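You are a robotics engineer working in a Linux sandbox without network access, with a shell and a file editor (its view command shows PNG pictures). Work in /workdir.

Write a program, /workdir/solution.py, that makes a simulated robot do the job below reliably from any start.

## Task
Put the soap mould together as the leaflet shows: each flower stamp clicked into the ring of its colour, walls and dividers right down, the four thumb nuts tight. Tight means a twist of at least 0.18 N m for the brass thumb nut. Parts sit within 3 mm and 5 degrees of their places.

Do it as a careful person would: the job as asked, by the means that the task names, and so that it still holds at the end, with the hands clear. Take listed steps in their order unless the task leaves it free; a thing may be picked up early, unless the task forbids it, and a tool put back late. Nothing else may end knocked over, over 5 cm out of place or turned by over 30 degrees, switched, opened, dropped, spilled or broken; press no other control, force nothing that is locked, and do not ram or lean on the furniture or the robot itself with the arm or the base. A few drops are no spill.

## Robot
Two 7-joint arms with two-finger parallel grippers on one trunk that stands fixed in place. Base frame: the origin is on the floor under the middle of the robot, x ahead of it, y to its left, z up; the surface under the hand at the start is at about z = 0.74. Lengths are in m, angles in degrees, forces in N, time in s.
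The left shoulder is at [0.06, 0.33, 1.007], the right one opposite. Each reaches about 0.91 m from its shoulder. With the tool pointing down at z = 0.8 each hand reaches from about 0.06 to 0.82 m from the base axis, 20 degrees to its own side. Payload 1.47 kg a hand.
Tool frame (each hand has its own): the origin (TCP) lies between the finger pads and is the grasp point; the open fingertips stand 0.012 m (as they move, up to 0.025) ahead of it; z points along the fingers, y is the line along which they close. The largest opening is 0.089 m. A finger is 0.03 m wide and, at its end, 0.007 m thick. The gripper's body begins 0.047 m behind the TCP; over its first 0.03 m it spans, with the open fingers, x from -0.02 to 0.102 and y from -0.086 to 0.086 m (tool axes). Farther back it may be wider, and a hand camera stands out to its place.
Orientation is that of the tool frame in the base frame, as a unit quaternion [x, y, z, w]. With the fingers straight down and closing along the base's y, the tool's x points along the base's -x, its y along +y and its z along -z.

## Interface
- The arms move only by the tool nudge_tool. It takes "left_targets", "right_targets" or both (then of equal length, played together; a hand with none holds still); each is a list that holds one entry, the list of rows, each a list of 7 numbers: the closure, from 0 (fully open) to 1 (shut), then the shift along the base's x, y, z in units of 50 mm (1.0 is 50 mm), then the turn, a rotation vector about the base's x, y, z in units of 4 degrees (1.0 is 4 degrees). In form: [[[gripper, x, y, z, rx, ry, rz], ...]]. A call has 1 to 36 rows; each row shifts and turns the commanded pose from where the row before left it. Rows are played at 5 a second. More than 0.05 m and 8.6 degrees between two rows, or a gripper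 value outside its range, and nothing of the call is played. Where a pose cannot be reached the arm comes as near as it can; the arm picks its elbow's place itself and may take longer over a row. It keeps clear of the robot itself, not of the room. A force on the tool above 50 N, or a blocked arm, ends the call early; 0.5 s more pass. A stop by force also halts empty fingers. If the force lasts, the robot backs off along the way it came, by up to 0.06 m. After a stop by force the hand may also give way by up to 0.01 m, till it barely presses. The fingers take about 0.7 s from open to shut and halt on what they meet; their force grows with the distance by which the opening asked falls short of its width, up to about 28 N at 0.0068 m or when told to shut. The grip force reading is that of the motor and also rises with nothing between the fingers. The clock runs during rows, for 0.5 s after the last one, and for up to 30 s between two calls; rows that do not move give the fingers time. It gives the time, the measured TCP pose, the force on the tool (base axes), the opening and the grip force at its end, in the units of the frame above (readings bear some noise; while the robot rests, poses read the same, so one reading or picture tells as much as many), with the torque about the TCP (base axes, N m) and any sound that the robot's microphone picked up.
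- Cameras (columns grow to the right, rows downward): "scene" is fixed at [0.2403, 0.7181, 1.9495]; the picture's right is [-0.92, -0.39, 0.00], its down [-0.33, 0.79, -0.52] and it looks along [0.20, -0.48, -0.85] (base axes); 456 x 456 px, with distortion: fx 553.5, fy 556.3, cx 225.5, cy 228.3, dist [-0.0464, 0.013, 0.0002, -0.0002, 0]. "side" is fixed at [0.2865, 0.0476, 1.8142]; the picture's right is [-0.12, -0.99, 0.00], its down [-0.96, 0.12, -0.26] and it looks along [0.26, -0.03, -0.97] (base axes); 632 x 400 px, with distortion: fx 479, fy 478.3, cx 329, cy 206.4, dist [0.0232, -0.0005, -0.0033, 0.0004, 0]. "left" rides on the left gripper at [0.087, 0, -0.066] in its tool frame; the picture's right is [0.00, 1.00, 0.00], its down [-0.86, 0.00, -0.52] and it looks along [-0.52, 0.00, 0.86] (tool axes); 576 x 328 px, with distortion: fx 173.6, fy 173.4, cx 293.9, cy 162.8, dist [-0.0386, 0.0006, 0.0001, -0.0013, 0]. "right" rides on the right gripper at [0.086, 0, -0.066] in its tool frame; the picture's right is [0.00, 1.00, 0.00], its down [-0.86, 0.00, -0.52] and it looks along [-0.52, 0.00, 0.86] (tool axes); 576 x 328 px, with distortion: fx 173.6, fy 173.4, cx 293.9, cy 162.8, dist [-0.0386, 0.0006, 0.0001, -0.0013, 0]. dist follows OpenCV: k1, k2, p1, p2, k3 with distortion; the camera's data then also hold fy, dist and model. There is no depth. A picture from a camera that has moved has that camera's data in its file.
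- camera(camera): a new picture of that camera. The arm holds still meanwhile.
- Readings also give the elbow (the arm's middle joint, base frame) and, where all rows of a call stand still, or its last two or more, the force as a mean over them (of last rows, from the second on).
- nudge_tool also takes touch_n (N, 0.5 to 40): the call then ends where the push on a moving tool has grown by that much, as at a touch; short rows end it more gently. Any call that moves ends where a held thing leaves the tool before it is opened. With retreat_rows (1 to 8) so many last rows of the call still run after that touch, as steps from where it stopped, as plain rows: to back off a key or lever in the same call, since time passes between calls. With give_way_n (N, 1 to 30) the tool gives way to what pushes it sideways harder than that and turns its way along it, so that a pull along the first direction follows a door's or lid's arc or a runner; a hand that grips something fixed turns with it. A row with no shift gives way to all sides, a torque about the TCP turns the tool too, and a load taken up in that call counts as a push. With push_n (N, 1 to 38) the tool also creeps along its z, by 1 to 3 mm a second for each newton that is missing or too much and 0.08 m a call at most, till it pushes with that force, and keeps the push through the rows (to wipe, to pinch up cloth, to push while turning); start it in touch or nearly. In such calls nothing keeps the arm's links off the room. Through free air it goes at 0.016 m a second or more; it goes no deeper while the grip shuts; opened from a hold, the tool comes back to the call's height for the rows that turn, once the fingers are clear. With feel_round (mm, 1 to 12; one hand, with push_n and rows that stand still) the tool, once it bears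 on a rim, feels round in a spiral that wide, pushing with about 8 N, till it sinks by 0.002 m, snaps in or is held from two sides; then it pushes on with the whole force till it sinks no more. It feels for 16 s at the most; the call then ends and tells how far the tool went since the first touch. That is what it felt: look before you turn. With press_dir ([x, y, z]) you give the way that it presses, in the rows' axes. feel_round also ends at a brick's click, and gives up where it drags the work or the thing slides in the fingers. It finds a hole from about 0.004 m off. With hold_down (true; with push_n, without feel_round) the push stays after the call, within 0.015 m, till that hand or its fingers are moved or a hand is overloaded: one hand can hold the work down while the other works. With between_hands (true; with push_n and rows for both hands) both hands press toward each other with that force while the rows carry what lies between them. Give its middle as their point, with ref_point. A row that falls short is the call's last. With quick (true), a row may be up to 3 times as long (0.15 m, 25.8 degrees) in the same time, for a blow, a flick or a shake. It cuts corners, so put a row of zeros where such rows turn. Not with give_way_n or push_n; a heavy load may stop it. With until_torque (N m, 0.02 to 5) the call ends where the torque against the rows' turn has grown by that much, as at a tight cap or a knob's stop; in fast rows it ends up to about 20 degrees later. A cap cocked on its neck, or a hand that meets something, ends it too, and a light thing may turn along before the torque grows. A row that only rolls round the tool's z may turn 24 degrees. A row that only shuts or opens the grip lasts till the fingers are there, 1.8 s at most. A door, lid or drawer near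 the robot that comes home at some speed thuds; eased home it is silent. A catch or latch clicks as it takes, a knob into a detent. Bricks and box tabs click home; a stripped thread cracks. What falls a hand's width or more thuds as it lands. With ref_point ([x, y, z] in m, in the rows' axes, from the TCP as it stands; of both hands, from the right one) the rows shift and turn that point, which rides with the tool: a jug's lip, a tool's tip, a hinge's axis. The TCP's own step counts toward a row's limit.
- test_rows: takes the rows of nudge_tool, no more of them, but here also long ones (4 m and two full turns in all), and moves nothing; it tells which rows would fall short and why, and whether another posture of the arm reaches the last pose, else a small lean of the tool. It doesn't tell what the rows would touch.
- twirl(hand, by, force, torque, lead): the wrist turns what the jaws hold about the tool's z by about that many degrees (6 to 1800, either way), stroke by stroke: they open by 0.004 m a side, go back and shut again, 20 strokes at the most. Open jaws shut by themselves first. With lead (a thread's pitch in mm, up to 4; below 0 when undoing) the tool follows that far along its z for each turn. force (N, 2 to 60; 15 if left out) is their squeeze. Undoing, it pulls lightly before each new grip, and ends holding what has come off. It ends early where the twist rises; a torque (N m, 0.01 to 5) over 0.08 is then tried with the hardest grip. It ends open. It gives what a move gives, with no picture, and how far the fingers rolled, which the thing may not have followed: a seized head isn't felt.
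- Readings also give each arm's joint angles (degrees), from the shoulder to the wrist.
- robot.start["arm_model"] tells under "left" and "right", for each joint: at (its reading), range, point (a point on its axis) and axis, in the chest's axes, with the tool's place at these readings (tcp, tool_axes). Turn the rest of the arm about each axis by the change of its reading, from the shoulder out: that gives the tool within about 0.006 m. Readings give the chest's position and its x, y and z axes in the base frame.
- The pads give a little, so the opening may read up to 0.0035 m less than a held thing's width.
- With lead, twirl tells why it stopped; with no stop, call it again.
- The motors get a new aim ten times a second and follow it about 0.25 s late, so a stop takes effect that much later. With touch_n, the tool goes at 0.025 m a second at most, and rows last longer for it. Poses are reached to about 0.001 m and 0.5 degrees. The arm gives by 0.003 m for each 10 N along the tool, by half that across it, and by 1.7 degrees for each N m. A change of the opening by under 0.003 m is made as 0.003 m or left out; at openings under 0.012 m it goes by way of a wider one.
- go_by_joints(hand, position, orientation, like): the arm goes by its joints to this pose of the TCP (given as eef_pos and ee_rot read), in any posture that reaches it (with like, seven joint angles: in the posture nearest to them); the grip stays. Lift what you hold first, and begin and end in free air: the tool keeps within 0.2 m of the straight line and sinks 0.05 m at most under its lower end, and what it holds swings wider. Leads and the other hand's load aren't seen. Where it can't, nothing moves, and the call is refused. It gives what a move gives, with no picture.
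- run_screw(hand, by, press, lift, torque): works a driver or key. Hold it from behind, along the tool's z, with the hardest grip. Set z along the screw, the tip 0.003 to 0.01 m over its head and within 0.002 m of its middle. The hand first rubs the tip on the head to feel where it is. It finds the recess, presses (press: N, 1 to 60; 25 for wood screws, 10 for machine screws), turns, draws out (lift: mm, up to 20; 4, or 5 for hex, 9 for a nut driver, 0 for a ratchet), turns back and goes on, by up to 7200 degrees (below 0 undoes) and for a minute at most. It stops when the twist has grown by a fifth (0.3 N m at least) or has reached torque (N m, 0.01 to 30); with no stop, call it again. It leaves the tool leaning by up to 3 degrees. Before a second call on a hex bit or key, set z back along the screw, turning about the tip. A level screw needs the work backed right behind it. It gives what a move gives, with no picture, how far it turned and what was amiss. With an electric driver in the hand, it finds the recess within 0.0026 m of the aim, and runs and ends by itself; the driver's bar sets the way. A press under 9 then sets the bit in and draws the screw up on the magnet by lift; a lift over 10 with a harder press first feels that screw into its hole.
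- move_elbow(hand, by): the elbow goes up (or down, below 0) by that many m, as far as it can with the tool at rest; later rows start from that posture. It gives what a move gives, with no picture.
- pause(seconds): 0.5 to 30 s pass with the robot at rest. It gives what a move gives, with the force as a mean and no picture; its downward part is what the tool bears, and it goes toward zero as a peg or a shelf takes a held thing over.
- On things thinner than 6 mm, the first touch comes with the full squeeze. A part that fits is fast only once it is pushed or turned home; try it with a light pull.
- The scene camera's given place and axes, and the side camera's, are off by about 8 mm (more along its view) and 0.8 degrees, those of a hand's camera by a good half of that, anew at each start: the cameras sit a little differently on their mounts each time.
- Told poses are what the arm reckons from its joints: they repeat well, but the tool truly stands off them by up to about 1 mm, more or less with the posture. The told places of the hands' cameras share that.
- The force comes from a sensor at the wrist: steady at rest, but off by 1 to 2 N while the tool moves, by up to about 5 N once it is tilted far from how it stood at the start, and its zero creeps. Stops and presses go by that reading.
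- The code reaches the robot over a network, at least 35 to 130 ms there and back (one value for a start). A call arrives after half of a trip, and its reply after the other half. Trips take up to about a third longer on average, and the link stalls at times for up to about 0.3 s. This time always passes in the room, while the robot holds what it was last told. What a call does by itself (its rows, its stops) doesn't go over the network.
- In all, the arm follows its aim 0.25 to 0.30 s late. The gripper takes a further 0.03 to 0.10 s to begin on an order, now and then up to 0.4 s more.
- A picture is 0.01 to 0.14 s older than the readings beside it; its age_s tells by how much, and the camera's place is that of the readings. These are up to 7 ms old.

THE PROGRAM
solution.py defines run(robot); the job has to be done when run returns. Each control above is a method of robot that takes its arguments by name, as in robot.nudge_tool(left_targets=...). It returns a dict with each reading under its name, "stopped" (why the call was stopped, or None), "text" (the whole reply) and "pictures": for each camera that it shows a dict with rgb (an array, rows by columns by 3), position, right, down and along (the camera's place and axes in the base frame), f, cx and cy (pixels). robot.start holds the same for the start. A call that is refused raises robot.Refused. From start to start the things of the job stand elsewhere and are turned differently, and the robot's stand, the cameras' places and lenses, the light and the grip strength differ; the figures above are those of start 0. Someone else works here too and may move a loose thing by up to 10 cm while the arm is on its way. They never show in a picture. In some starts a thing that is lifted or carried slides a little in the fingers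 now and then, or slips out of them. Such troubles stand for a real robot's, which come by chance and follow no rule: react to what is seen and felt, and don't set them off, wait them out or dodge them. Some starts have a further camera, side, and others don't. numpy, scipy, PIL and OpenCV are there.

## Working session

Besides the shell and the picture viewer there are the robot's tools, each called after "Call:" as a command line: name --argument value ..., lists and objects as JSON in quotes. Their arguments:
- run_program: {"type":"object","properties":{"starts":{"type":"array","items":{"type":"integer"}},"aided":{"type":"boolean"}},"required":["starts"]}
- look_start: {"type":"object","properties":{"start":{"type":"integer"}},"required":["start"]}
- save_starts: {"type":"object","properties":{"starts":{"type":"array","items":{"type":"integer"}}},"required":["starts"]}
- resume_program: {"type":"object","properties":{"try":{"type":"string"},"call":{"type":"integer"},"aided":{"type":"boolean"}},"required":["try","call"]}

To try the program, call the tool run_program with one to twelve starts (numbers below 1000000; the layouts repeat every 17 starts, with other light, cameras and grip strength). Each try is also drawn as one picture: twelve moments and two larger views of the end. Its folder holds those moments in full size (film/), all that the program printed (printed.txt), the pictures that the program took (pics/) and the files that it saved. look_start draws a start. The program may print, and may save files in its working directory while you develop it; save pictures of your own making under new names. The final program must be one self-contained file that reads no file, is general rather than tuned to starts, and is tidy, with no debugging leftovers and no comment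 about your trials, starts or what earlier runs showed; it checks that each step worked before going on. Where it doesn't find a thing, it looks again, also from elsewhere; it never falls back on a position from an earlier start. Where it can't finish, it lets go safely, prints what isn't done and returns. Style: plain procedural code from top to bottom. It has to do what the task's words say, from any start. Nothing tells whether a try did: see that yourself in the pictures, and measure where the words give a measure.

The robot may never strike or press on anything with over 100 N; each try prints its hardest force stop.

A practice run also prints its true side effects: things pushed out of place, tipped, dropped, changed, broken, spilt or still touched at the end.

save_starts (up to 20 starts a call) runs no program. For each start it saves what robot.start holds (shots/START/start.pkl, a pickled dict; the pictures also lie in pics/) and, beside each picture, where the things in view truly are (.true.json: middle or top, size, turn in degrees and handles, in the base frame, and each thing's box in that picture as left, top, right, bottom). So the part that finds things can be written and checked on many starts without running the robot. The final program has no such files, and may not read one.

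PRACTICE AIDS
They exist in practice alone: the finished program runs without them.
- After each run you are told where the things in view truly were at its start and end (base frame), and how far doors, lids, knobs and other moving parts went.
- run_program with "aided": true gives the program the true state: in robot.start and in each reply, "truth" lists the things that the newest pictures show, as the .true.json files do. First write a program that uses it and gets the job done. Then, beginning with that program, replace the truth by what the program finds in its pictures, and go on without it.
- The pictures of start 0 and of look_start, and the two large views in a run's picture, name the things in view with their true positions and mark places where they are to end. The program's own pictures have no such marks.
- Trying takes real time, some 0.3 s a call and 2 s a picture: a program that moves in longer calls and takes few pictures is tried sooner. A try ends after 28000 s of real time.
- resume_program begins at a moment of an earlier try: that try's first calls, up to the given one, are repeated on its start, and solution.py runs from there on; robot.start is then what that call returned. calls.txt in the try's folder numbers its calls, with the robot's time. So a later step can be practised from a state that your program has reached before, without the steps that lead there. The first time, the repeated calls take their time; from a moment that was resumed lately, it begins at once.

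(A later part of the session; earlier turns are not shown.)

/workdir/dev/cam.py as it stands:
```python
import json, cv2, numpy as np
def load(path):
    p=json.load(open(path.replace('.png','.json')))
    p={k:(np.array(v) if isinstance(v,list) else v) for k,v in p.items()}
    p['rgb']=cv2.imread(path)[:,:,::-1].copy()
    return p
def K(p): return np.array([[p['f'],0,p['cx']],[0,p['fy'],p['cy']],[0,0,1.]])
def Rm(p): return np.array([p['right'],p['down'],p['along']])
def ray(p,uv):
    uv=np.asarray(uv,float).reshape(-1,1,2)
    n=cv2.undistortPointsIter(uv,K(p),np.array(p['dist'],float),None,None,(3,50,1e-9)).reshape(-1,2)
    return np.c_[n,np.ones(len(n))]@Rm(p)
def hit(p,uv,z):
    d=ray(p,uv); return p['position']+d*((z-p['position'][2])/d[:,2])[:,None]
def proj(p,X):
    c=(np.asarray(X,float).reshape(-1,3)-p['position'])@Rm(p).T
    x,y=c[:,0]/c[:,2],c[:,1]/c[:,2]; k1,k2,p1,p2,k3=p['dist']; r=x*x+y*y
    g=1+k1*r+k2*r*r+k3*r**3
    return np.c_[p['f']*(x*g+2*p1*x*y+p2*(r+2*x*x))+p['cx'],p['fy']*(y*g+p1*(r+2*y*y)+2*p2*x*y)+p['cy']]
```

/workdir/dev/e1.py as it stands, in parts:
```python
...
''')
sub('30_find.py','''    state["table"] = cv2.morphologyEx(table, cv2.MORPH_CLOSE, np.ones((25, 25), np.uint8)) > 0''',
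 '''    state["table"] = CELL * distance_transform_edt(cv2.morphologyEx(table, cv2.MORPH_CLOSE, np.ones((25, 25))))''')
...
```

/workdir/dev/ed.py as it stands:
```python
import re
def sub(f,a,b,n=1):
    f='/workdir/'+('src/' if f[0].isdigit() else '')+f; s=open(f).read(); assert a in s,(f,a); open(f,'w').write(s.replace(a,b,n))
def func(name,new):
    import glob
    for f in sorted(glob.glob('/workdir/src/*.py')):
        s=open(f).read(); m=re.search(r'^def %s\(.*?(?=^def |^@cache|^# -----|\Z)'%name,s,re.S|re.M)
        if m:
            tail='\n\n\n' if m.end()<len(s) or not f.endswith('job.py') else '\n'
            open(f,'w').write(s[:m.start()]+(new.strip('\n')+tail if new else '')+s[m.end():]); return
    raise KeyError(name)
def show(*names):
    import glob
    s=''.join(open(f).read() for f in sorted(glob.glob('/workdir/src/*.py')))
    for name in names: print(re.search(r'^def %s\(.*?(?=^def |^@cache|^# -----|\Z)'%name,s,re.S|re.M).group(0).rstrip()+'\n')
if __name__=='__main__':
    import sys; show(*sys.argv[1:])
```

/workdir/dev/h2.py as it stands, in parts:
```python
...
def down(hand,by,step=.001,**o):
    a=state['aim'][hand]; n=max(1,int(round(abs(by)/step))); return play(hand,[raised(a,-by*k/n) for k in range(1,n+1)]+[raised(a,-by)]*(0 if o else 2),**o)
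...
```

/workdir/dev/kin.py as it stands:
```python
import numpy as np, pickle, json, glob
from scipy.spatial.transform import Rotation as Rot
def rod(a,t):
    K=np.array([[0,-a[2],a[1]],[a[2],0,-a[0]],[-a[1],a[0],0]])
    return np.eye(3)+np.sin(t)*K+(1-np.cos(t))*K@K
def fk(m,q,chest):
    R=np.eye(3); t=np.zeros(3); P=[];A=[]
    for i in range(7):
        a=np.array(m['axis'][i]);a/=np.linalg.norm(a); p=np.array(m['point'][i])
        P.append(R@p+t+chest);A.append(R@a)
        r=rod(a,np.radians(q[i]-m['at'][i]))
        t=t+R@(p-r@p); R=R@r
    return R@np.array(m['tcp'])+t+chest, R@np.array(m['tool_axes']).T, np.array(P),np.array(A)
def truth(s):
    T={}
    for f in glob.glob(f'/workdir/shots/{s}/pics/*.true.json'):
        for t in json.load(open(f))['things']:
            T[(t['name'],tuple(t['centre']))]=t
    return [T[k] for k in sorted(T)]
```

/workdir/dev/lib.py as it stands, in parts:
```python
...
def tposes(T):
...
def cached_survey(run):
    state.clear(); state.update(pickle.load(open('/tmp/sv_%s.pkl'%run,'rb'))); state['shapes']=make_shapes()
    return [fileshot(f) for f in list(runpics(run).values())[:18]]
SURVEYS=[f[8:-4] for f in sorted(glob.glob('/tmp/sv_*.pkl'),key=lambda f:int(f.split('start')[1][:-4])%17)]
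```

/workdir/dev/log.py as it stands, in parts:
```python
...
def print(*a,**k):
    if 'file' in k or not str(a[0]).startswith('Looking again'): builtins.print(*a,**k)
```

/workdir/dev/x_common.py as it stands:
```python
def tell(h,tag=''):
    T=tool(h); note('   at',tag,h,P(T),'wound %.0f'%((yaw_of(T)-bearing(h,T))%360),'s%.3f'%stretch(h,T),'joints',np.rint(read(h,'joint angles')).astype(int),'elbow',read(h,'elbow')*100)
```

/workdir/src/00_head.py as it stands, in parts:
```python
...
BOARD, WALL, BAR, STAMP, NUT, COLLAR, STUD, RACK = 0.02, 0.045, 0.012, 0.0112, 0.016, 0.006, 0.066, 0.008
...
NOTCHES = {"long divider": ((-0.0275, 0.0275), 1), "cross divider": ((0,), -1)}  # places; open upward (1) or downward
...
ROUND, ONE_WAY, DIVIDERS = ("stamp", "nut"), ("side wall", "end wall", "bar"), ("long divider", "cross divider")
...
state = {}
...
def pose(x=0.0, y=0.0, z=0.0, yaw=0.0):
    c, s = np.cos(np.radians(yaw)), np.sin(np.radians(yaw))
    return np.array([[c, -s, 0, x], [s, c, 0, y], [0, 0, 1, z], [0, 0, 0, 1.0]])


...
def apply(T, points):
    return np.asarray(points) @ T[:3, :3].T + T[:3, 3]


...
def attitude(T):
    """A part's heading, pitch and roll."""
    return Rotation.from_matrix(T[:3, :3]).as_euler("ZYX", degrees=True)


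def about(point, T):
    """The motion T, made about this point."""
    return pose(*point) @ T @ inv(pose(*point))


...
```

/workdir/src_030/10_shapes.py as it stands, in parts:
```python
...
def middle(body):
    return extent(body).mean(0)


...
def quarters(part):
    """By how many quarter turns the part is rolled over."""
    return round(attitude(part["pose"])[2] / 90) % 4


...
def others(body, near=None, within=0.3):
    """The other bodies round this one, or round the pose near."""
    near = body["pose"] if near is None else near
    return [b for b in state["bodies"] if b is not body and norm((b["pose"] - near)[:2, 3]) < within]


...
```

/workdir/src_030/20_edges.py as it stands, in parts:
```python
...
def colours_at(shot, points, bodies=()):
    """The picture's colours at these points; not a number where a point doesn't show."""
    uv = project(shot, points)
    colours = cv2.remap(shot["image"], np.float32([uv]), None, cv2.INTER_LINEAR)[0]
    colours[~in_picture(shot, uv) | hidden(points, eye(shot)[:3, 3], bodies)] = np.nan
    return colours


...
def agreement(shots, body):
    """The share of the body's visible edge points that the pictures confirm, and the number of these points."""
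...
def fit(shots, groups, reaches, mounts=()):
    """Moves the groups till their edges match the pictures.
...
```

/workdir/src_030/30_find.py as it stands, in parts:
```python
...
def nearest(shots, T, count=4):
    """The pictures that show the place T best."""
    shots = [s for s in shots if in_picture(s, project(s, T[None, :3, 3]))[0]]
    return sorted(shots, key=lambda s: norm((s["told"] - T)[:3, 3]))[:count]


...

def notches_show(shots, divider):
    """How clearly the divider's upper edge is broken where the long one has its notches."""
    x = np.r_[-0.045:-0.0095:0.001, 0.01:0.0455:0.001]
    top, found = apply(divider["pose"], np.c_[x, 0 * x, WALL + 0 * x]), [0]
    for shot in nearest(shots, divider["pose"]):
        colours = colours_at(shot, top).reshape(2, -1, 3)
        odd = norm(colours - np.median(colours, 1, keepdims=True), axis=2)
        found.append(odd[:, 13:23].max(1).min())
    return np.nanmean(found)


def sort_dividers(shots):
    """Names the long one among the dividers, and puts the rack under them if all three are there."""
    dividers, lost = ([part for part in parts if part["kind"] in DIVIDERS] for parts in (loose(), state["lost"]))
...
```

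View /workdir/dev/v.png

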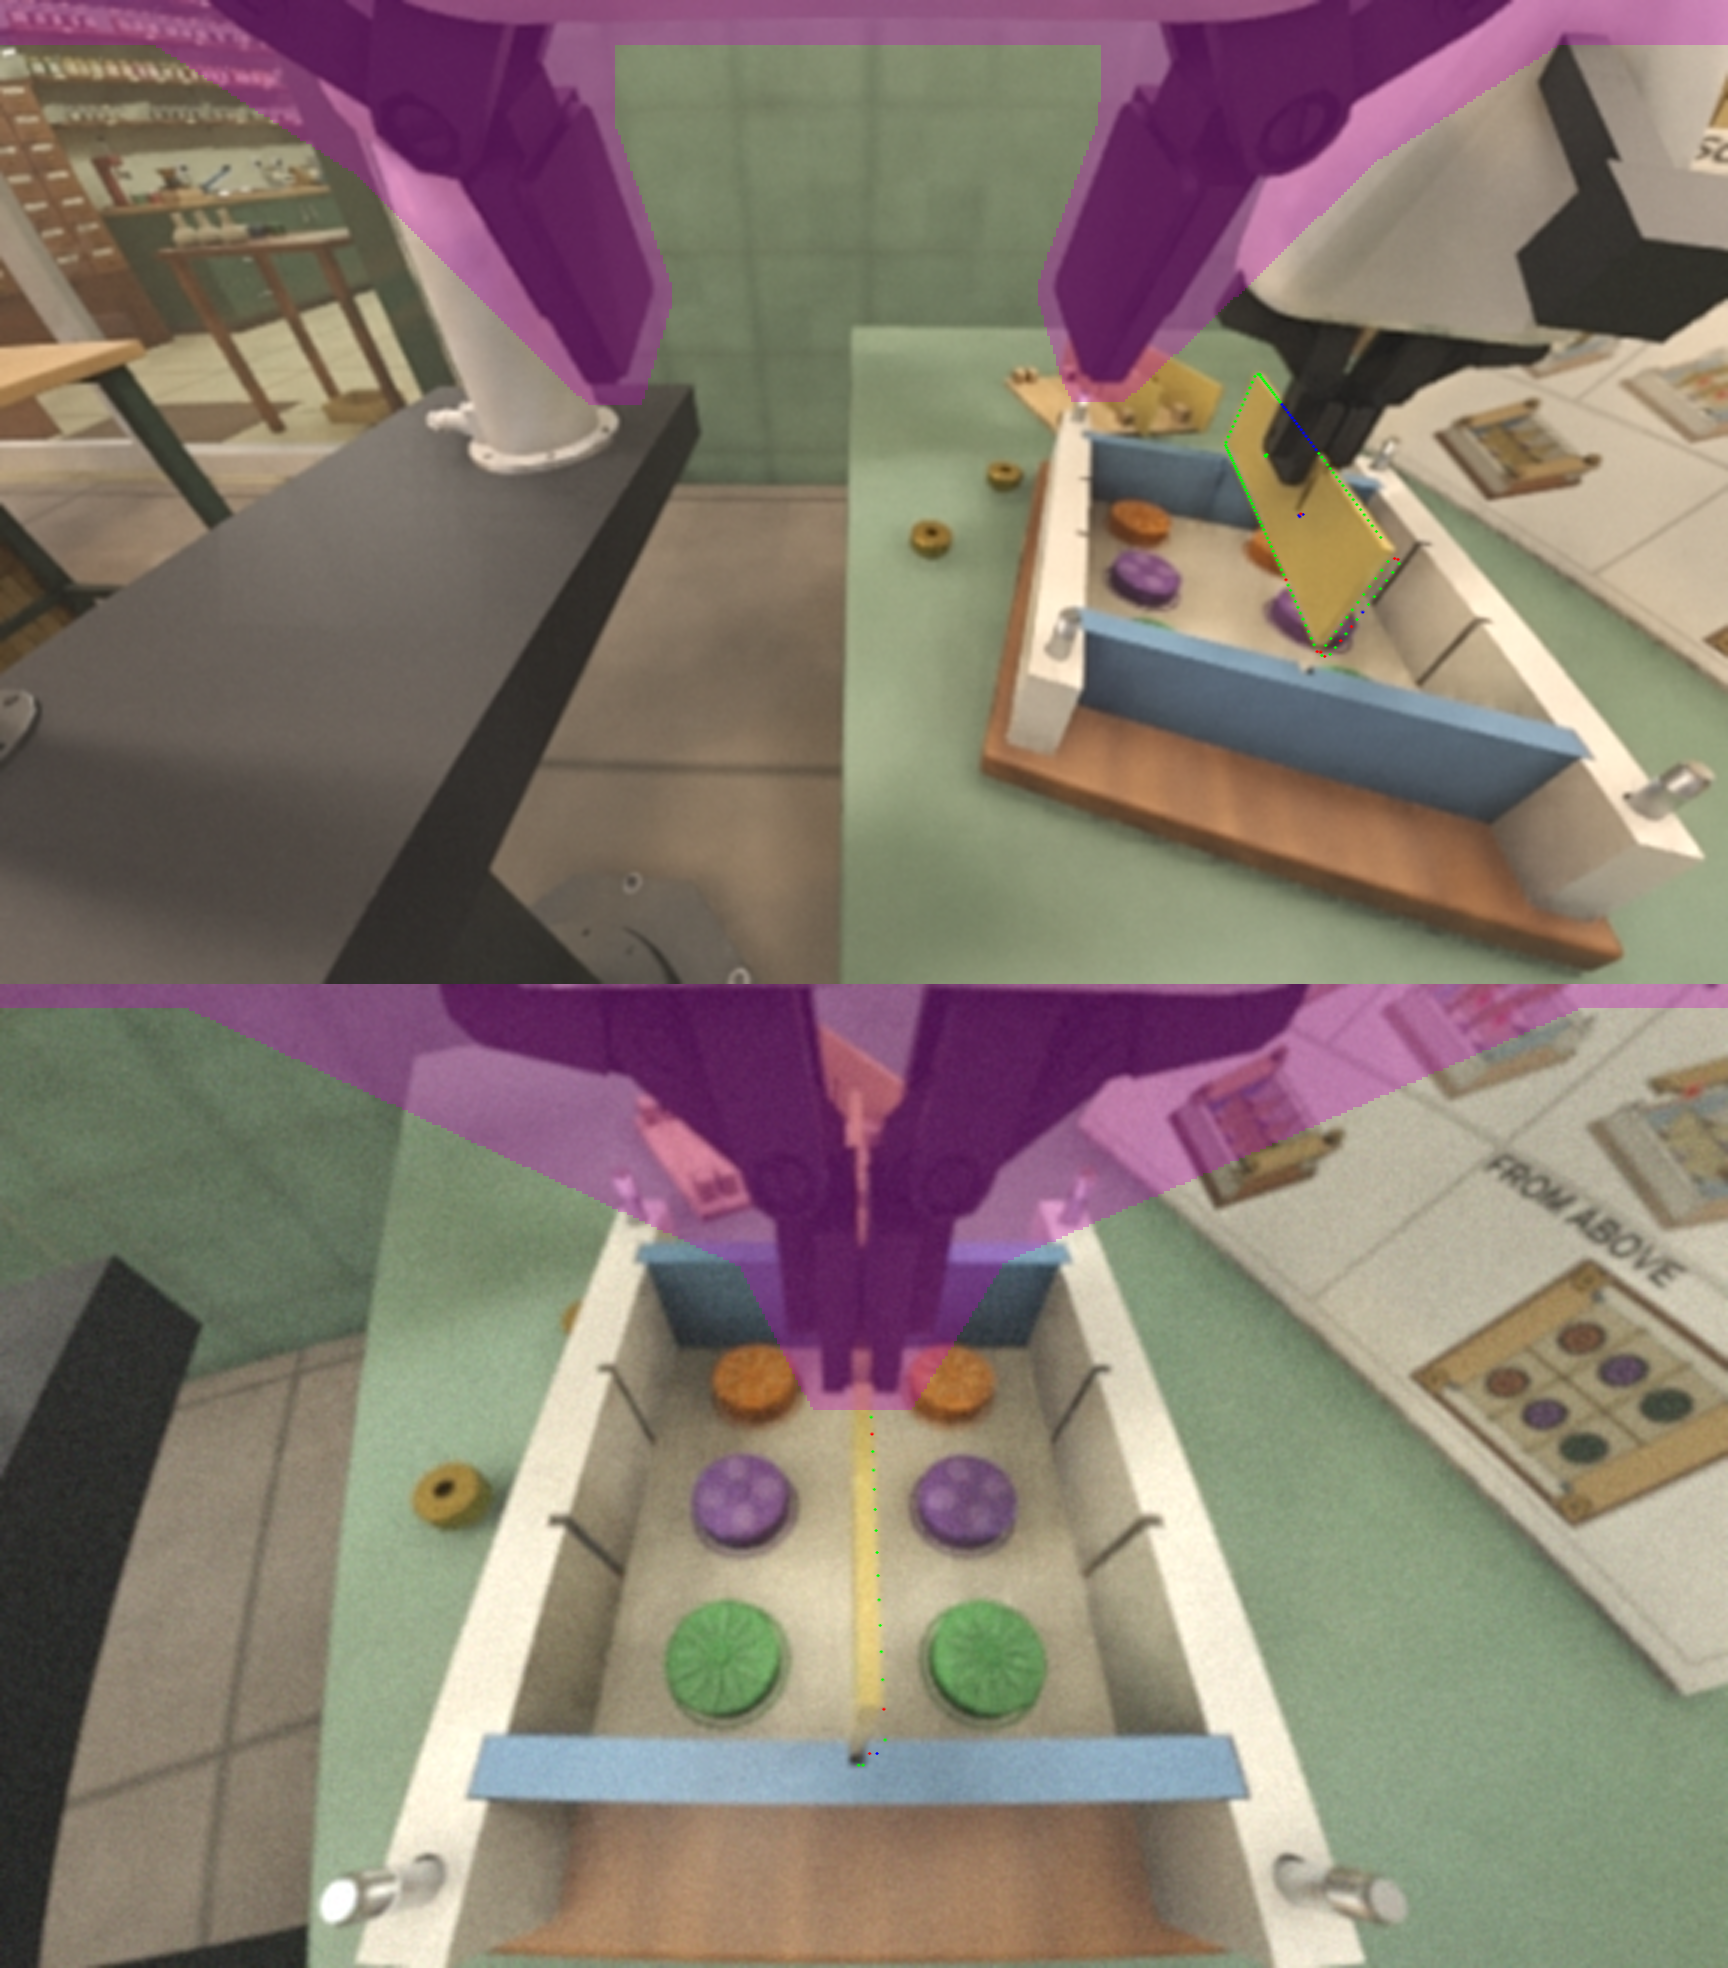

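```bash
cd /workdir/dev; python3 - <<'E'
from ed import *
func('measure','''
def measure(shots, part, reaches=(5, 3, 2)):
    """Fits a loose part as it lies, an upright one either way round; tells how well the pictures agree.

    A divider's thin ends are easily missed and it may lean, which pictures from several sides can tell.
    """
    kind, T, upright, results = part["kind"], part["pose"], quarters(part) == 0, []
    starts, spread = [T], [5, 5, 0.3, 0.01, 0.01, 0.01 if upright and kind in ROUND else 3]
    if upright and kind in ONE_WAY:
        starts.append(T @ about(middle(part), pose(yaw=180)))
    if upright and kind in DIVIDERS and len(shots) > 2:
        starts, spread[3] = [T @ pose(0.007 * k) for k in range(-2, 3)], LEAN
    for start in starts:
        part["pose"] = start
        fit(shots, [([part], pose(*start[:3, 3], attitude(start)[0]), spread)], reaches)
        results.append((*agreement(shots, part), part["pose"]))
    share, count, part["pose"] = max(results, key=lambda result: result[0])
    return share if count >= 20 else 0
''')
E
cat > t_div5.py <<'E'
from lib import *
G=measure.__globals__
def marks(shots,part,places):
    found,near=[],others(part)
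    points=[(x+aside,0,WALL/2+edge*z) for edge in (-1,1) for aside in (0,-.006,.006) for x in places for z in np.linspace(.005,.021,6)]
    for shot in shots:
        colours=colours_at(shot,apply(part['pose'],points),near).reshape(2,3,-1,3)
        found.append(norm(colours[:,1:]-colours[:,:1],axis=3).min(1))
    found=np.hstack(found)
    return np.nansum(found,1)/(np.isfinite(found).sum(1)+3)
if __name__=='__main__':
  for run in SURVEYS[int(sys.argv[1])::2]:
    sh=cached_survey(run); s=int(run.split('start')[1]); out=[]
    state['bodies']=[b for b in state['bodies'] if b['kind']!='rack']
    for k,n,P in tposes(truth(s%17)):
        if k not in DIVIDERS: continue
        b=min((b for b in state['bodies'] if b['kind'] in DIVIDERS),key=lambda b:norm((P-b['pose'])[:2,3]))
        b['kind']='cross divider'; T=b['pose']; o=''
        for G['LEAN'] in (3,1):
            b['pose']=T; ns=nearest(sh,T); m=measure(ns,b); e=(inv(b['pose'])@P)[:3,3]*1000
            o+='%5.1f r%4.1f '%(e[0],attitude(b['pose'])[2])
        out.append(o+'top%3.0f L%3.0f%3.0f C%3.0f%3.0f'%(notches_show(sh,b),*marks(ns,b,(-.0275,.0275)),*marks(ns,b,(0,))))
    print('%2d %6d '%(s%17,s)+' |'.join(out),flush=True)
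E
export OMP_NUM_THREADS=1; python3 t_div5.py 0 > /tmp/a0 & python3 t_div5.py 1 > /tmp/a1; wait; sort -n /tmp/a0 /tmp/a1
```

```text
 0    136   0.5 r-0.3   0.5 r-0.2 top  3 L  3  3 C  4  3 |  0.4 r 0.1   0.4 r 0.1 top  8 L  3  3 C 19  3 |  3.0 r 0.2   3.0 r 0.1 top 52 L  3 13 C  8  3
 0    170   0.5 r-0.2   0.5 r-0.2 top  7 L  2  3 C 10  2 |  0.6 r-0.0   0.6 r-0.0 top  5 L  3  2 C 14  1 |  2.4 r 0.0   2.4 r 0.0 top 52 L  4 14 C  6  3
 0    187   0.2 r 0.2   0.2 r 0.2 top  5 L  3  5 C 12  4 | -0.5 r-0.2  -0.4 r-0.2 top  9 L  4  4 C 22  3 |  2.3 r-0.1   2.3 r-0.1 top 57 L  4 12 C  8  4
 0    204   1.5 r-0.1   1.5 r-0.1 top  6 L  4  5 C  6  4 |  1.7 r 0.1   1.9 r 0.1 top  5 L  3  3 C 23  3 |  2.9 r-0.4   2.8 r-0.4 top 59 L  6 21 C  8  4
 0  51000  -3.0 r 0.7  -3.0 r 0.7 top  4 L  5  5 C 16  4 | -3.3 r-0.0  -3.3 r-0.0 top  7 L  3  4 C 21  4 | -4.5 r 2.3  -4.9 r 1.8 top 33 L  3 19 C  3  4
 1    137   0.1 r-0.5   0.1 r-0.5 top  7 L  2  3 C  7  2 |  0.5 r 0.0   0.5 r 0.0 top  4 L  2  2 C  6  3 | -2.3 r-0.6  -2.3 r-0.6 top 47 L  5 18 C  4  2
 1    171  -2.0 r-0.5  -2.1 r-0.5 top  7 L  3  3 C 10  3 | -1.6 r 0.2  -1.6 r 0.1 top  6 L  3  4 C  6  3 | -3.5 r-0.7  -3.4 r-0.7 top 52 L  4 18 C  4  3
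 1    205  -0.0 r-0.6  -0.0 r-0.5 top  4 L  3  3 C  9  3 | -0.2 r 0.8  -0.2 r 0.8 top  6 L  2  3 C  7  2 | -2.4 r-0.8  -2.3 r-0.8 top 55 L  6 23 C  2  2
 1  68001  -0.3 r-0.3  -0.5 r-0.3 top  8 L  3  4 C  6  3 |  0.4 r 0.3   0.4 r 0.3 top  6 L  3  4 C  6  3 | -2.4 r-0.5  -2.4 r-0.6 top 59 L  8 20 C  6  3
 2    172  -0.1 r-0.3  -0.1 r-0.3 top  7 L  3  3 C  6  3 | -0.2 r-0.2   0.1 r-0.3 top  8 L  2  3 C  6  2 | -2.2 r-0.4  -2.2 r-0.3 top 58 L  8 17 C  2  2
 2    206  -0.3 r-0.6  -0.2 r-0.6 top  3 L  3  3 C  8  3 | -0.8 r-0.0  -0.8 r-0.0 top  7 L  3  3 C  6  3 |  1.2 r-0.8   1.2 r-0.7 top 52 L 11 36 C  3  3
 3    173   0.4 r-0.2   0.4 r-0.2 top  8 L  3  3 C  7  3 | -1.3 r 0.3  -1.3 r 0.3 top  5 L  5  4 C 10  3 | -2.3 r 1.3  -2.3 r 1.3 top 59 L  5 33 C  5  5
 3    190   1.3 r-0.2   1.3 r-0.2 top  5 L  4  4 C  7  4 | -0.7 r 0.3  -0.5 r 0.3 top  7 L  3  4 C 13  3 | -2.0 r 0.9  -2.0 r 0.9 top 67 L  5 41 C  5  4
 3    207   0.4 r-0.2   0.4 r-0.2 top  7 L  3  4 C  7  3 | -0.7 r 0.0  -0.7 r 0.0 top  6 L  3  3 C 10  2 | -2.4 r 0.5  -2.4 r 0.5 top 55 L  5 32 C  5  4
 4    140  -0.3 r-0.0  -0.3 r-0.0 top  8 L  5  6 C  7  5 |  0.3 r-0.6   0.3 r-0.6 top  6 L  3  3 C  8  3 |  2.4 r 0.0   2.4 r-0.0 top 57 L  6 28 C  3  5
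 4    174   0.6 r 0.5   0.6 r 0.5 top 12 L  6  6 C 18  6 |  1.0 r-0.6   1.0 r-0.6 top  7 L  3  6 C  9  3 |  2.3 r-0.3   2.3 r-0.4 top 43 L  4 27 C  2  5
 4    208   0.7 r-0.0   0.7 r-0.1 top  6 L  6  4 C  9  6 |  0.9 r-0.3   0.9 r-0.3 top  4 L  2  3 C  4  2 |  2.8 r-0.1   2.8 r-0.1 top 48 L  5 16 C  2  4
 5    141  -1.3 r 0.6  -1.3 r 0.5 top  5 L  3  3 C  8  2 | -1.7 r 0.5  -1.7 r 0.4 top  4 L  3  3 C 12  2 | -4.6 r-0.1  -4.6 r-0.0 top 34 L  3 15 C  4  5
 5    175   0.1 r 0.3   0.1 r 0.3 top 11 L  3  4 C 17  4 | -0.2 r-0.0  -0.2 r-0.0 top  5 L  3  4 C 16  2 | -2.7 r-0.1  -3.2 r-0.1 top 44 L  7 22 C  3  4
 5    192   0.2 r 0.4   0.2 r 0.4 top  6 L  3  3 C  8  4 | -0.1 r 0.4  -0.1 r 0.4 top  5 L  3  3 C 16  4 | -2.1 r 0.1  -2.1 r 0.1 top 32 L  5 22 C  3  3
 5    209  -0.2 r 0.5  -0.2 r 0.4 top  6 L  2  4 C  9  2 | -0.3 r 0.5  -0.3 r 0.5 top  7 L  3  3 C 10  2 | -2.8 r 0.2  -2.8 r 0.2 top 33 L  4 16 C  3  3
 5   1705   0.5 r 0.4   0.5 r 0.4 top  9 L  4  4 C 11  4 |  0.5 r 0.4   0.5 r 0.4 top  5 L  3  3 C 22  6 | -1.8 r 0.0  -1.8 r 0.1 top 37 L  5 23 C  3  5
 6    142  -0.4 r-0.5  -0.0 r-0.5 top  8 L  4  4 C  7  4 | -0.1 r 0.5  -0.1 r 0.5 top  5 L  3  3 C  6  3 |  7.3 r-0.1   7.3 r-0.1 top 38 L  5  6 C  4  8
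 6    176  -0.0 r-0.3  -0.1 r-0.3 top  9 L  4  5 C  6  5 | -0.1 r 0.3  -0.1 r 0.3 top  3 L  3  3 C  6  2 |  2.9 r-0.3   2.9 r-0.3 top 62 L  4 27 C  4  3
 6    193  -1.0 r-0.1  -1.0 r-0.1 top  8 L  4  5 C  6  4 | -1.5 r 0.1  -1.5 r 0.1 top  5 L  4  4 C  6  3 |  2.5 r-0.6   2.5 r-0.6 top 51 L  8 22 C  4  4
 6    210  -0.3 r-0.2  -0.3 r-0.2 top 11 L  4  4 C  7  4 | -0.1 r 0.0  -0.1 r 0.0 top  4 L  3  3 C  6  3 |  3.1 r-0.2   3.1 r-0.2 top 55 L  4 24 C  4  4
 6   3406   1.0 r 0.9   1.1 r 0.9 top  6 L  3  4 C  6  4 |  1.9 r-0.1   1.9 r-0.1 top  4 L  3  3 C  8  2 |  6.3 r-0.5   6.3 r-0.4 top 54 L  4 17 C  3  5
 7    143   0.3 r-0.3   0.3 r-0.2 top  6 L  3  6 C  5  4 | -0.5 r 0.2  -0.5 r 0.2 top  9 L  4  5 C 16  4 |  2.3 r-0.3   2.3 r-0.3 top 57 L  5 16 C  5  4
 7    177   0.6 r-0.2   0.6 r-0.2 top  5 L  2  4 C  5  4 | -1.1 r 0.2  -1.1 r 0.2 top  7 L  3  3 C  8  2 | -2.6 r 1.5  -2.6 r 1.3 top 35 L  3 15 C  3  3
 7    194   0.9 r-0.1   0.9 r-0.1 top  3 L  2  2 C  4  2 |  0.1 r 0.1   0.0 r 0.1 top  7 L  2  2 C 12  2 |  2.7 r 0.2   2.9 r 0.3 top 47 L  4 12 C  5  3
 7    211  -0.5 r 0.4  -0.5 r 0.4 top  7 L  4  7 C  5  7 | -0.1 r 0.3  -0.1 r 0.3 top  8 L  5  3 C 14  3 |  1.5 r-0.1   1.5 r-0.1 top 78 L  5 25 C  5  3
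 7 170007  -0.7 r 0.1  -0.7 r 0.1 top  4 L  3  3 C  4  3 | -0.9 r-0.0  -0.9 r-0.0 top  7 L  4  3 C 10  2 | -3.3 r 0.1  -3.3 r 0.1 top 54 L  3 22 C  5  3
 8    144   0.1 r 0.5   0.1 r 0.5 top  6 L  3  3 C 10  3 | -0.5 r 0.2  -0.6 r 0.2 top  5 L  3  4 C 13  3 | -3.2 r-0.0  -3.2 r-0.0 top 43 L  3 27 C  2  3
 8    178  -0.1 r 0.6  -0.1 r 0.6 top  5 L  3  4 C  8  3 | -0.3 r-0.1  -0.3 r-0.0 top  9 L  3  3 C  9  3 | -3.0 r 0.1  -3.0 r 0.1 top 57 L  2 30 C  3  2
 8    212   0.1 r 0.4   0.2 r 0.4 top  8 L  4  3 C 10  4 | -0.4 r 0.1  -0.4 r 0.1 top  5 L  3  3 C 10  2 | -2.4 r-0.3  -2.4 r-0.2 top 56 L  4 30 C  4  3
 9    145   0.1 r-0.2   0.1 r-0.2 top  6 L  3  4 C 13  3 |  0.2 r 0.1   0.2 r 0.1 top  5 L  3  3 C 12  2 |  2.3 r-0.3   2.3 r-0.3 top 72 L  6 20 C  4  4
 9    179  -0.2 r-0.1  -0.2 r-0.1 top  6 L  3  3 C  6  3 | -0.3 r 0.2  -0.3 r 0.2 top  5 L  3  4 C  9  1 | -3.3 r-0.4  -3.3 r-0.3 top 69 L  3 34 C  4  3
 9    196  -0.1 r 0.1  -0.1 r 0.1 top  4 L  4  4 C  4  3 | -0.4 r-0.1  -0.4 r-0.1 top  6 L  4  4 C  7  4 |  1.5 r-0.1   1.5 r-0.1 top 51 L  5 18 C  5  4
 9    213   0.6 r-0.0   0.6 r-0.0 top  5 L  2  3 C 10  2 |  0.4 r 0.1   0.4 r 0.1 top  4 L  2  3 C  7  3 | -2.7 r 0.0  -2.7 r-0.0 top 55 L  4 28 C  3  3
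10    180  -0.5 r-0.5  -0.4 r-0.5 top  6 L  3  4 C 12  3 |  0.5 r-0.3   0.5 r-0.3 top  5 L  3  3 C  6  2 | -2.3 r-0.5  -2.3 r-0.4 top 43 L  5 17 C  5  6
10    197  -0.5 r-0.4  -0.5 r-0.3 top  6 L  5  4 C 11  4 |  0.2 r 0.0   0.2 r 0.0 top  5 L  4  3 C 12  4 |  2.4 r-0.4   2.4 r-0.4 top 44 L  6 21 C  4  5
10    214  -0.4 r 0.1  -0.4 r 0.1 top  5 L  4  4 C 12  3 |  0.4 r-0.2   0.4 r-0.2 top  6 L  5  3 C 11  4 |  1.9 r-0.5   1.8 r-0.5 top 41 L  3 21 C  6  3
10  85010  -0.0 r-0.3  -0.0 r-0.3 top  6 L  3  4 C 10  2 |  0.9 r-0.0   1.0 r-0.0 top  7 L  3  3 C 12  3 |  2.7 r-0.2   2.7 r-0.2 top 48 L  5 29 C  4  5
11    181   0.2 r-0.6   0.2 r-0.6 top  6 L  3  3 C 11  2 |  0.0 r 0.1   0.0 r 0.1 top  3 L  3  3 C 12  3 |  2.7 r-0.4   2.6 r-0.4 top 46 L  5 27 C  3  4
11    215  -0.3 r-1.1  -0.3 r-1.0 top  6 L  3  3 C  8  3 | -0.5 r 0.0  -0.5 r 0.0 top  7 L  3  4 C  8  4 |  1.7 r-1.2   2.1 r-1.2 top 43 L  5 21 C  4  4
12    148   0.5 r-0.8   0.5 r-0.8 top  8 L  6  5 C 17  5 |  0.5 r-0.3   0.6 r-0.3 top 12 L  2  4 C 19  3 | -1.5 r 0.5  -1.5 r 0.5 top 57 L  7 29 C  5  7
12    182  -0.4 r-1.0  -0.4 r-0.9 top  7 L  5  6 C 13  5 | -0.6 r-0.1  -0.6 r-0.1 top  7 L  3  3 C 21  3 |  2.8 r 0.4   3.0 r 0.4 top 47 L  5 22 C  4  4
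12    216  -0.8 r-0.8  -0.8 r-0.7 top  8 L  4  4 C 21  5 | -1.0 r-0.7  -1.0 r-0.7 top  6 L  2  3 C 13  2 |  3.3 r 0.4   1.5 r 0.4 top 32 L  5 27 C  2  4
13    149   0.4 r-0.2   0.4 r-0.2 top  4 L  2  2 C 25  2 | -0.4 r-0.1  -0.4 r-0.1 top  4 L  2  3 C 22  3 |  2.4 r 0.5   2.4 r 0.5 top 54 L  5 13 C  2  2
13    183   0.8 r 0.0   0.8 r 0.0 top  5 L  3  2 C 19  3 | -0.1 r 0.0  -0.1 r 0.0 top  4 L  3  3 C 36  3 | -2.3 r-0.2  -2.2 r-0.2 top 41 L  5 29 C  2  2
13    217   1.8 r-0.2   1.8 r-0.2 top  4 L  2  2 C 18  2 |  0.5 r 0.1   0.5 r 0.1 top  5 L  2  2 C 30  3 |  2.8 r 0.0   2.8 r 0.0 top 46 L  3 17 C  2  2
14    150  -0.0 r 0.0  -0.0 r-0.0 top  3 L  3  4 C 10  4 |  0.1 r 0.2   0.1 r 0.2 top  5 L  3  3 C  4  3 | -3.1 r-0.8  -3.1 r-0.7 top 57 L  3 19 C  4  3
14    184  -0.3 r 0.0  -0.3 r 0.0 top  3 L  4  6 C 17  2 | -0.3 r-0.3  -0.4 r-0.2 top  3 L  4  4 C  5  4 | -3.2 r-0.5  -3.2 r-0.5 top 74 L  4 25 C  4  4
14    218  -0.9 r 0.4  -1.0 r 0.5 top  4 L  3  3 C  8  3 | -1.0 r 0.4  -1.0 r 0.4 top  4 L  3  2 C  9  1 | -3.6 r-0.9  -3.5 r-0.9 top 42 L  4 15 C  2  2
15    151   1.1 r-0.7   1.1 r-0.6 top  6 L  4  5 C 23  5 |  0.7 r-0.6   0.7 r-0.6 top  6 L  3  5 C 15  5 | -2.2 r-0.3  -2.2 r-0.3 top 82 L  5 17 C  4  5
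15    185  -0.9 r-1.0  -0.9 r-1.0 top  7 L  4  3 C 22  4 | -1.5 r-0.3  -1.5 r-0.3 top  5 L  2  3 C 15  5 | -3.5 r 0.0  -3.5 r 0.0 top 51 L  7 14 C  2  3
15    219  -0.8 r 0.1  -0.8 r 0.0 top  7 L  3  5 C 12  2 | -1.2 r-0.5  -1.2 r-0.5 top  5 L  2  3 C  8  2 | -3.2 r-0.3  -3.3 r-0.2 top 34 L  6  8 C  1  2
16    186   0.9 r 0.5   0.9 r 0.5 top  7 L  3  3 C 18  5 |  0.5 r-0.0   0.5 r-0.0 top  8 L  5  5 C 18  3 | -2.5 r 0.5  -2.5 r 0.5 top 53 L  4 20 C  4  4
16    220   1.9 r 1.2   1.9 r 1.1 top  6 L  3  3 C 11  2 |  1.5 r-0.0   1.5 r-0.0 top  5 L  3  3 C 11  3 | -1.8 r 0.3  -1.8 r 0.3 top 40 L  4 17 C  2  2
16   1716  -0.2 r 0.5  -0.2 r 0.5 top  6 L  3  3 C 12  3 | -0.5 r-0.1  -0.5 r-0.1 top  5 L  3  4 C  8  3 | -3.3 r-0.1  -3.3 r-0.1 top 28 L  4 14 C  4  3
```

```bash
cd /workdir/dev; python3 - <<'E'
from ed import *
sub('30_find.py','LEAN','3')
func('notches_show','''
def notches_show(shots, divider):
    """How clearly the long kind's notches (first row) and the cross kind's show, as posed and upside down."""
    found, near = [], others(divider)
    for (places, up), shift in product(NOTCHES.values(), np.linspace(-0.004, 0.004, 5)):
        points = [(x + shift + aside, 0, WALL / 2 + edge * z) for edge in (up, -up) for aside in (0, -0.006, 0.006)
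                  for x in places for z in np.linspace(0.006, WALL / 2, 6)]
        colours = np.array([colours_at(shot, apply(divider["pose"], points), near) for shot in shots])
        colours = colours.reshape(len(shots), 2, 3, -1, 3)
        contrast = norm(colours[:, :, 1:] - colours[:, :, :1], axis=4).min(2)
        found.append(np.nansum(contrast, (0, 2)) / (np.isfinite(contrast).sum((0, 2)) + 3))
    return np.reshape(found, (2, -1, 2)).max(1)
''')
E
cat > t_div6.py <<'E'
from lib import *
for run in SURVEYS[int(sys.argv[1])::2]:
    sh=cached_survey(run); s=int(run.split('start')[1]); out=[]
    state['bodies']=[b for b in state['bodies'] if b['kind']!='rack']; v=[]
    for k,n,P in tposes(truth(s%17)):
        if k not in DIVIDERS: continue
        b=min((b for b in state['bodies'] if b['kind'] in DIVIDERS),key=lambda b:norm((P-b['pose'])[:2,3]))
        b['kind']='cross divider'; T=b['pose']; ns=nearest(sh,T); m=measure(ns,b); e=(inv(b['pose'])@P)[:3,3]*1000
        N=notches_show(ns,b); v.append(N[0].max()-N[1].max())
        out.append('%5.1f L%3.0f%3.0f C%3.0f%3.0f'%(e[0],*N.ravel()))
    print('%2d %6d '%(s%17,s)+' |'.join(out),'  %3.0f %3.0f %3.0f'%tuple(v),flush=True)
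E
export OMP_NUM_THREADS=1; python3 t_div6.py 0 > /tmp/a0 & python3 t_div6.py 1 > /tmp/a1; wait; sort -n /tmp/a0 /tmp/a1
```

```text
 0    136   0.5 L  3  3 C  6  4 |  0.4 L  3  3 C 19  4 |  3.0 L 26  4 C  9  4    -3 -16  17
 0    170   0.5 L  4  2 C 17  3 |  0.6 L  3  3 C 14  2 |  2.4 L 27  4 C  7  3   -13 -11  20
 0    187   0.2 L  5  4 C 15  6 | -0.5 L  5  4 C 22  4 |  2.3 L 30  4 C  7  5   -10 -18  22
 0    204   1.5 L  5  5 C  7  5 |  1.7 L  4  4 C 23  3 |  2.9 L 33  6 C 10  5    -3 -19  23
 0  51000  -3.0 L  5  5 C 22  6 | -3.3 L  5  4 C 24  4 | -4.5 L 21  6 C  4  5   -17 -20  16
 1    137   0.1 L  3  3 C 10  3 |  0.5 L  3  2 C  9  3 | -2.3 L 33  9 C  5  4    -6  -6  27
 1    171  -2.0 L  4  3 C 10  4 | -1.6 L  5  3 C  8  4 | -3.5 L 30  5 C  4  4    -5  -4  26
 1    205  -0.0 L  4  3 C 12  3 | -0.2 L  4  3 C 11  3 | -2.4 L 37 12 C  3  4    -8  -7  33
 1  68001  -0.3 L  4  4 C 13  4 |  0.4 L  5  3 C 10  4 | -2.4 L 34  8 C  6  4    -9  -6  28
 2    172  -0.1 L  4  3 C  9  3 | -0.2 L  4  3 C 12  3 | -2.2 L 37 12 C  3  3    -5  -8  34
 2    206  -0.3 L  4  4 C 10  3 | -0.8 L  4  3 C  7  4 |  1.2 L 37 15 C  3  4    -6  -3  33
 3    173   0.4 L  4  4 C 11  4 | -1.3 L  4  5 C 20  4 | -2.3 L 31  6 C  6  6    -7 -15  25
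 3    190   1.3 L  5  4 C 12  4 | -0.7 L  4  4 C 33  4 | -2.0 L 37  7 C  5  6    -7 -29  32
 3    207   0.4 L  4  3 C 12  3 | -0.7 L  3  4 C 24  3 | -2.4 L 30  6 C  6  4    -8 -20  24
 4    140  -0.3 L  8  5 C  9  5 |  0.3 L  4  4 C  8  4 |  2.4 L 29  6 C  4  6    -1  -4  23
 4    174   0.6 L  7  6 C 17  6 |  1.0 L  6  4 C 11  3 |  2.3 L 31  4 C  3  6   -10  -5  25
 4    208   0.7 L  6  6 C 12  7 |  0.9 L  4  3 C  7  3 |  2.8 L 22  4 C  2  5    -6  -4  17
 5    141  -1.3 L  3  3 C 12  3 | -1.7 L  3  3 C 13  3 | -4.6 L 23  4 C  4  5    -9  -9  19
 5    175   0.1 L  4  3 C 16  4 | -0.2 L  5  4 C 16  3 | -2.7 L 25  6 C  3  6   -12 -12  20
 5    192   0.2 L  4  3 C 11  4 | -0.1 L  3  4 C 16  5 | -2.1 L 25  5 C  3  4    -7 -13  21
 5    209  -0.2 L  4  3 C 12  4 | -0.3 L  3  3 C  9  3 | -2.8 L 20  4 C  3  3    -8  -6  16
 5   1705   0.5 L  5  4 C 13  5 |  0.5 L  4  4 C 21  6 | -1.8 L 27  5 C  3  6    -8 -18  21
 6    142  -0.4 L  5  3 C 12  4 | -0.1 L  4  4 C  9  3 |  7.3 L 19  5 C  4  8    -8  -5  10
 6    176  -0.0 L  5  4 C 12  5 | -0.1 L  3  4 C 10  3 |  2.9 L 32  5 C  5  5    -7  -7  26
 6    193  -1.0 L  5  4 C 10  4 | -1.5 L  5  4 C  9  4 |  2.5 L 31  7 C  5  5    -5  -4  26
 6    210  -0.3 L  5  4 C 12  4 | -0.1 L  4  3 C  9  3 |  3.1 L 28  5 C  6  6    -7  -5  22
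 6   3406   1.0 L  5  4 C  9  5 |  1.9 L  4  4 C 10  3 |  6.3 L 33  5 C  3  7    -5  -6  26
 7    143   0.3 L  6  4 C  8  5 | -0.5 L  5  4 C 23  5 |  2.3 L 28  5 C  8  5    -2 -18  19
 7    177   0.6 L  5  3 C  6  6 | -1.1 L  4  4 C 20  3 | -2.6 L 19  4 C  4  3    -2 -16  15
 7    194   0.9 L  3  3 C  5  3 |  0.1 L  3  3 C 18  2 |  2.7 L 22  5 C  8  3    -2 -15  15
 7    211  -0.5 L  7  5 C  7  7 | -0.1 L  4  6 C 26  4 |  1.5 L 36  5 C  6  5    -0 -20  30
 7 170007  -0.7 L  4  3 C  5  3 | -0.9 L  4  4 C 17  2 | -3.3 L 24  5 C  6  3    -1 -13  18
 8    144   0.1 L  3  4 C 14  4 | -0.5 L  4  4 C 16  5 | -3.2 L 29  4 C  2  4   -10 -12  25
 8    178  -0.1 L  4  3 C 10  4 | -0.3 L  3  3 C 19  3 | -3.0 L 32  4 C  3  3    -6 -15  29
 8    212   0.1 L  4  4 C 14  4 | -0.4 L  4  3 C 15  3 | -2.4 L 35  5 C  4  3   -11 -11  31
 9    145   0.1 L  4  3 C 18  4 |  0.2 L  4  4 C 25  3 |  2.3 L 36  7 C  4  6   -14 -21  31
 9    179  -0.2 L  4  3 C 10  4 | -0.3 L  4  3 C 28  2 | -3.3 L 43  7 C  4  5    -6 -24  38
 9    196  -0.1 L  4  4 C  6  4 | -0.4 L  4  4 C 19  4 |  1.5 L 29  6 C  7  5    -3 -14  22
 9    213   0.6 L  3  3 C 10  4 |  0.4 L  3  3 C 20  3 | -2.7 L 28  5 C  3  4    -7 -17  24
10    180  -0.5 L  5  3 C 13  3 |  0.5 L  3  3 C  7  3 | -2.3 L 22  6 C  5  6    -8  -4  16
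10    197  -0.5 L  5  5 C 11  4 |  0.2 L  4  5 C 13  5 |  2.4 L 28  7 C  4  6    -6  -8  22
10    214  -0.4 L  4  4 C 22  3 |  0.4 L  4  5 C 12  4 |  1.9 L 24  5 C  5  4   -18  -7  19
10  85010  -0.0 L  5  4 C 11  3 |  0.9 L  4  3 C 16  4 |  2.7 L 35  7 C  6  5    -6 -12  29
11    181   0.2 L  3  4 C 11  3 |  0.0 L  4  3 C 30  3 |  2.7 L 35  7 C  3  4    -8 -26  31
11    215  -0.3 L  4  3 C  8  3 | -0.5 L  4  3 C 17  4 |  1.7 L 30 12 C  5  4    -5 -14  25
12    148   0.5 L  6  7 C 17  6 |  0.5 L  5  2 C 25  5 | -1.5 L 35 19 C  5  7   -10 -20  28
12    182  -0.4 L  6  6 C 13  6 | -0.6 L  5  4 C 21  4 |  2.8 L 33  9 C  5  4    -7 -17  28
12    216  -0.8 L  6  4 C 21  8 | -1.0 L  4  3 C 19  4 |  3.3 L 31  5 C  3  4   -15 -15  27
13    149   0.4 L  3  3 C 30  3 | -0.4 L  3  2 C 38  4 |  2.4 L 37  5 C  3  3   -27 -35  34
13    183   0.8 L  3  4 C 26  3 | -0.1 L  3  4 C 36  3 | -2.3 L 36  6 C  3  3   -22 -32  33
13    217   1.8 L  2  3 C 26  3 |  0.5 L  2  3 C 29  3 |  2.8 L 26  4 C  3  3   -23 -27  24
14    150  -0.0 L  4  4 C 15  5 |  0.1 L  4  4 C  5  4 | -3.1 L 30  4 C  4  4   -10  -1  25
14    184  -0.3 L  6  5 C 18  4 | -0.3 L  4  4 C 15  5 | -3.2 L 39  5 C  4  5   -12 -10  34
14    218  -0.9 L  4  4 C  7  3 | -1.0 L  3  3 C 10  2 | -3.6 L 24  4 C  3  3    -4  -7  21
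15    151   1.1 L  5  5 C 23  6 |  0.7 L  5  4 C 16  5 | -2.2 L 37  7 C  4  6   -18 -11  31
15    185  -0.9 L  4  4 C 21  4 | -1.5 L  4  3 C 17  6 | -3.5 L 28  7 C  3  5   -16 -12  23
15    219  -0.8 L  5  4 C 24  3 | -1.2 L  3  2 C  8  3 | -3.2 L 16  6 C  2  3   -19  -6  14
16    186   0.9 L  5  3 C 18  7 |  0.5 L  5  6 C 20  4 | -2.5 L 32  5 C  4  4   -13 -14  28
16    220   1.9 L  3  3 C 12  4 |  1.5 L  3  4 C 11  3 | -1.8 L 21  4 C  2  3    -9  -8  18
16   1716  -0.2 L  3  4 C 13  3 | -0.5 L  4  4 C  9  4 | -3.3 L 16  5 C  4  4   -10  -5  12
```

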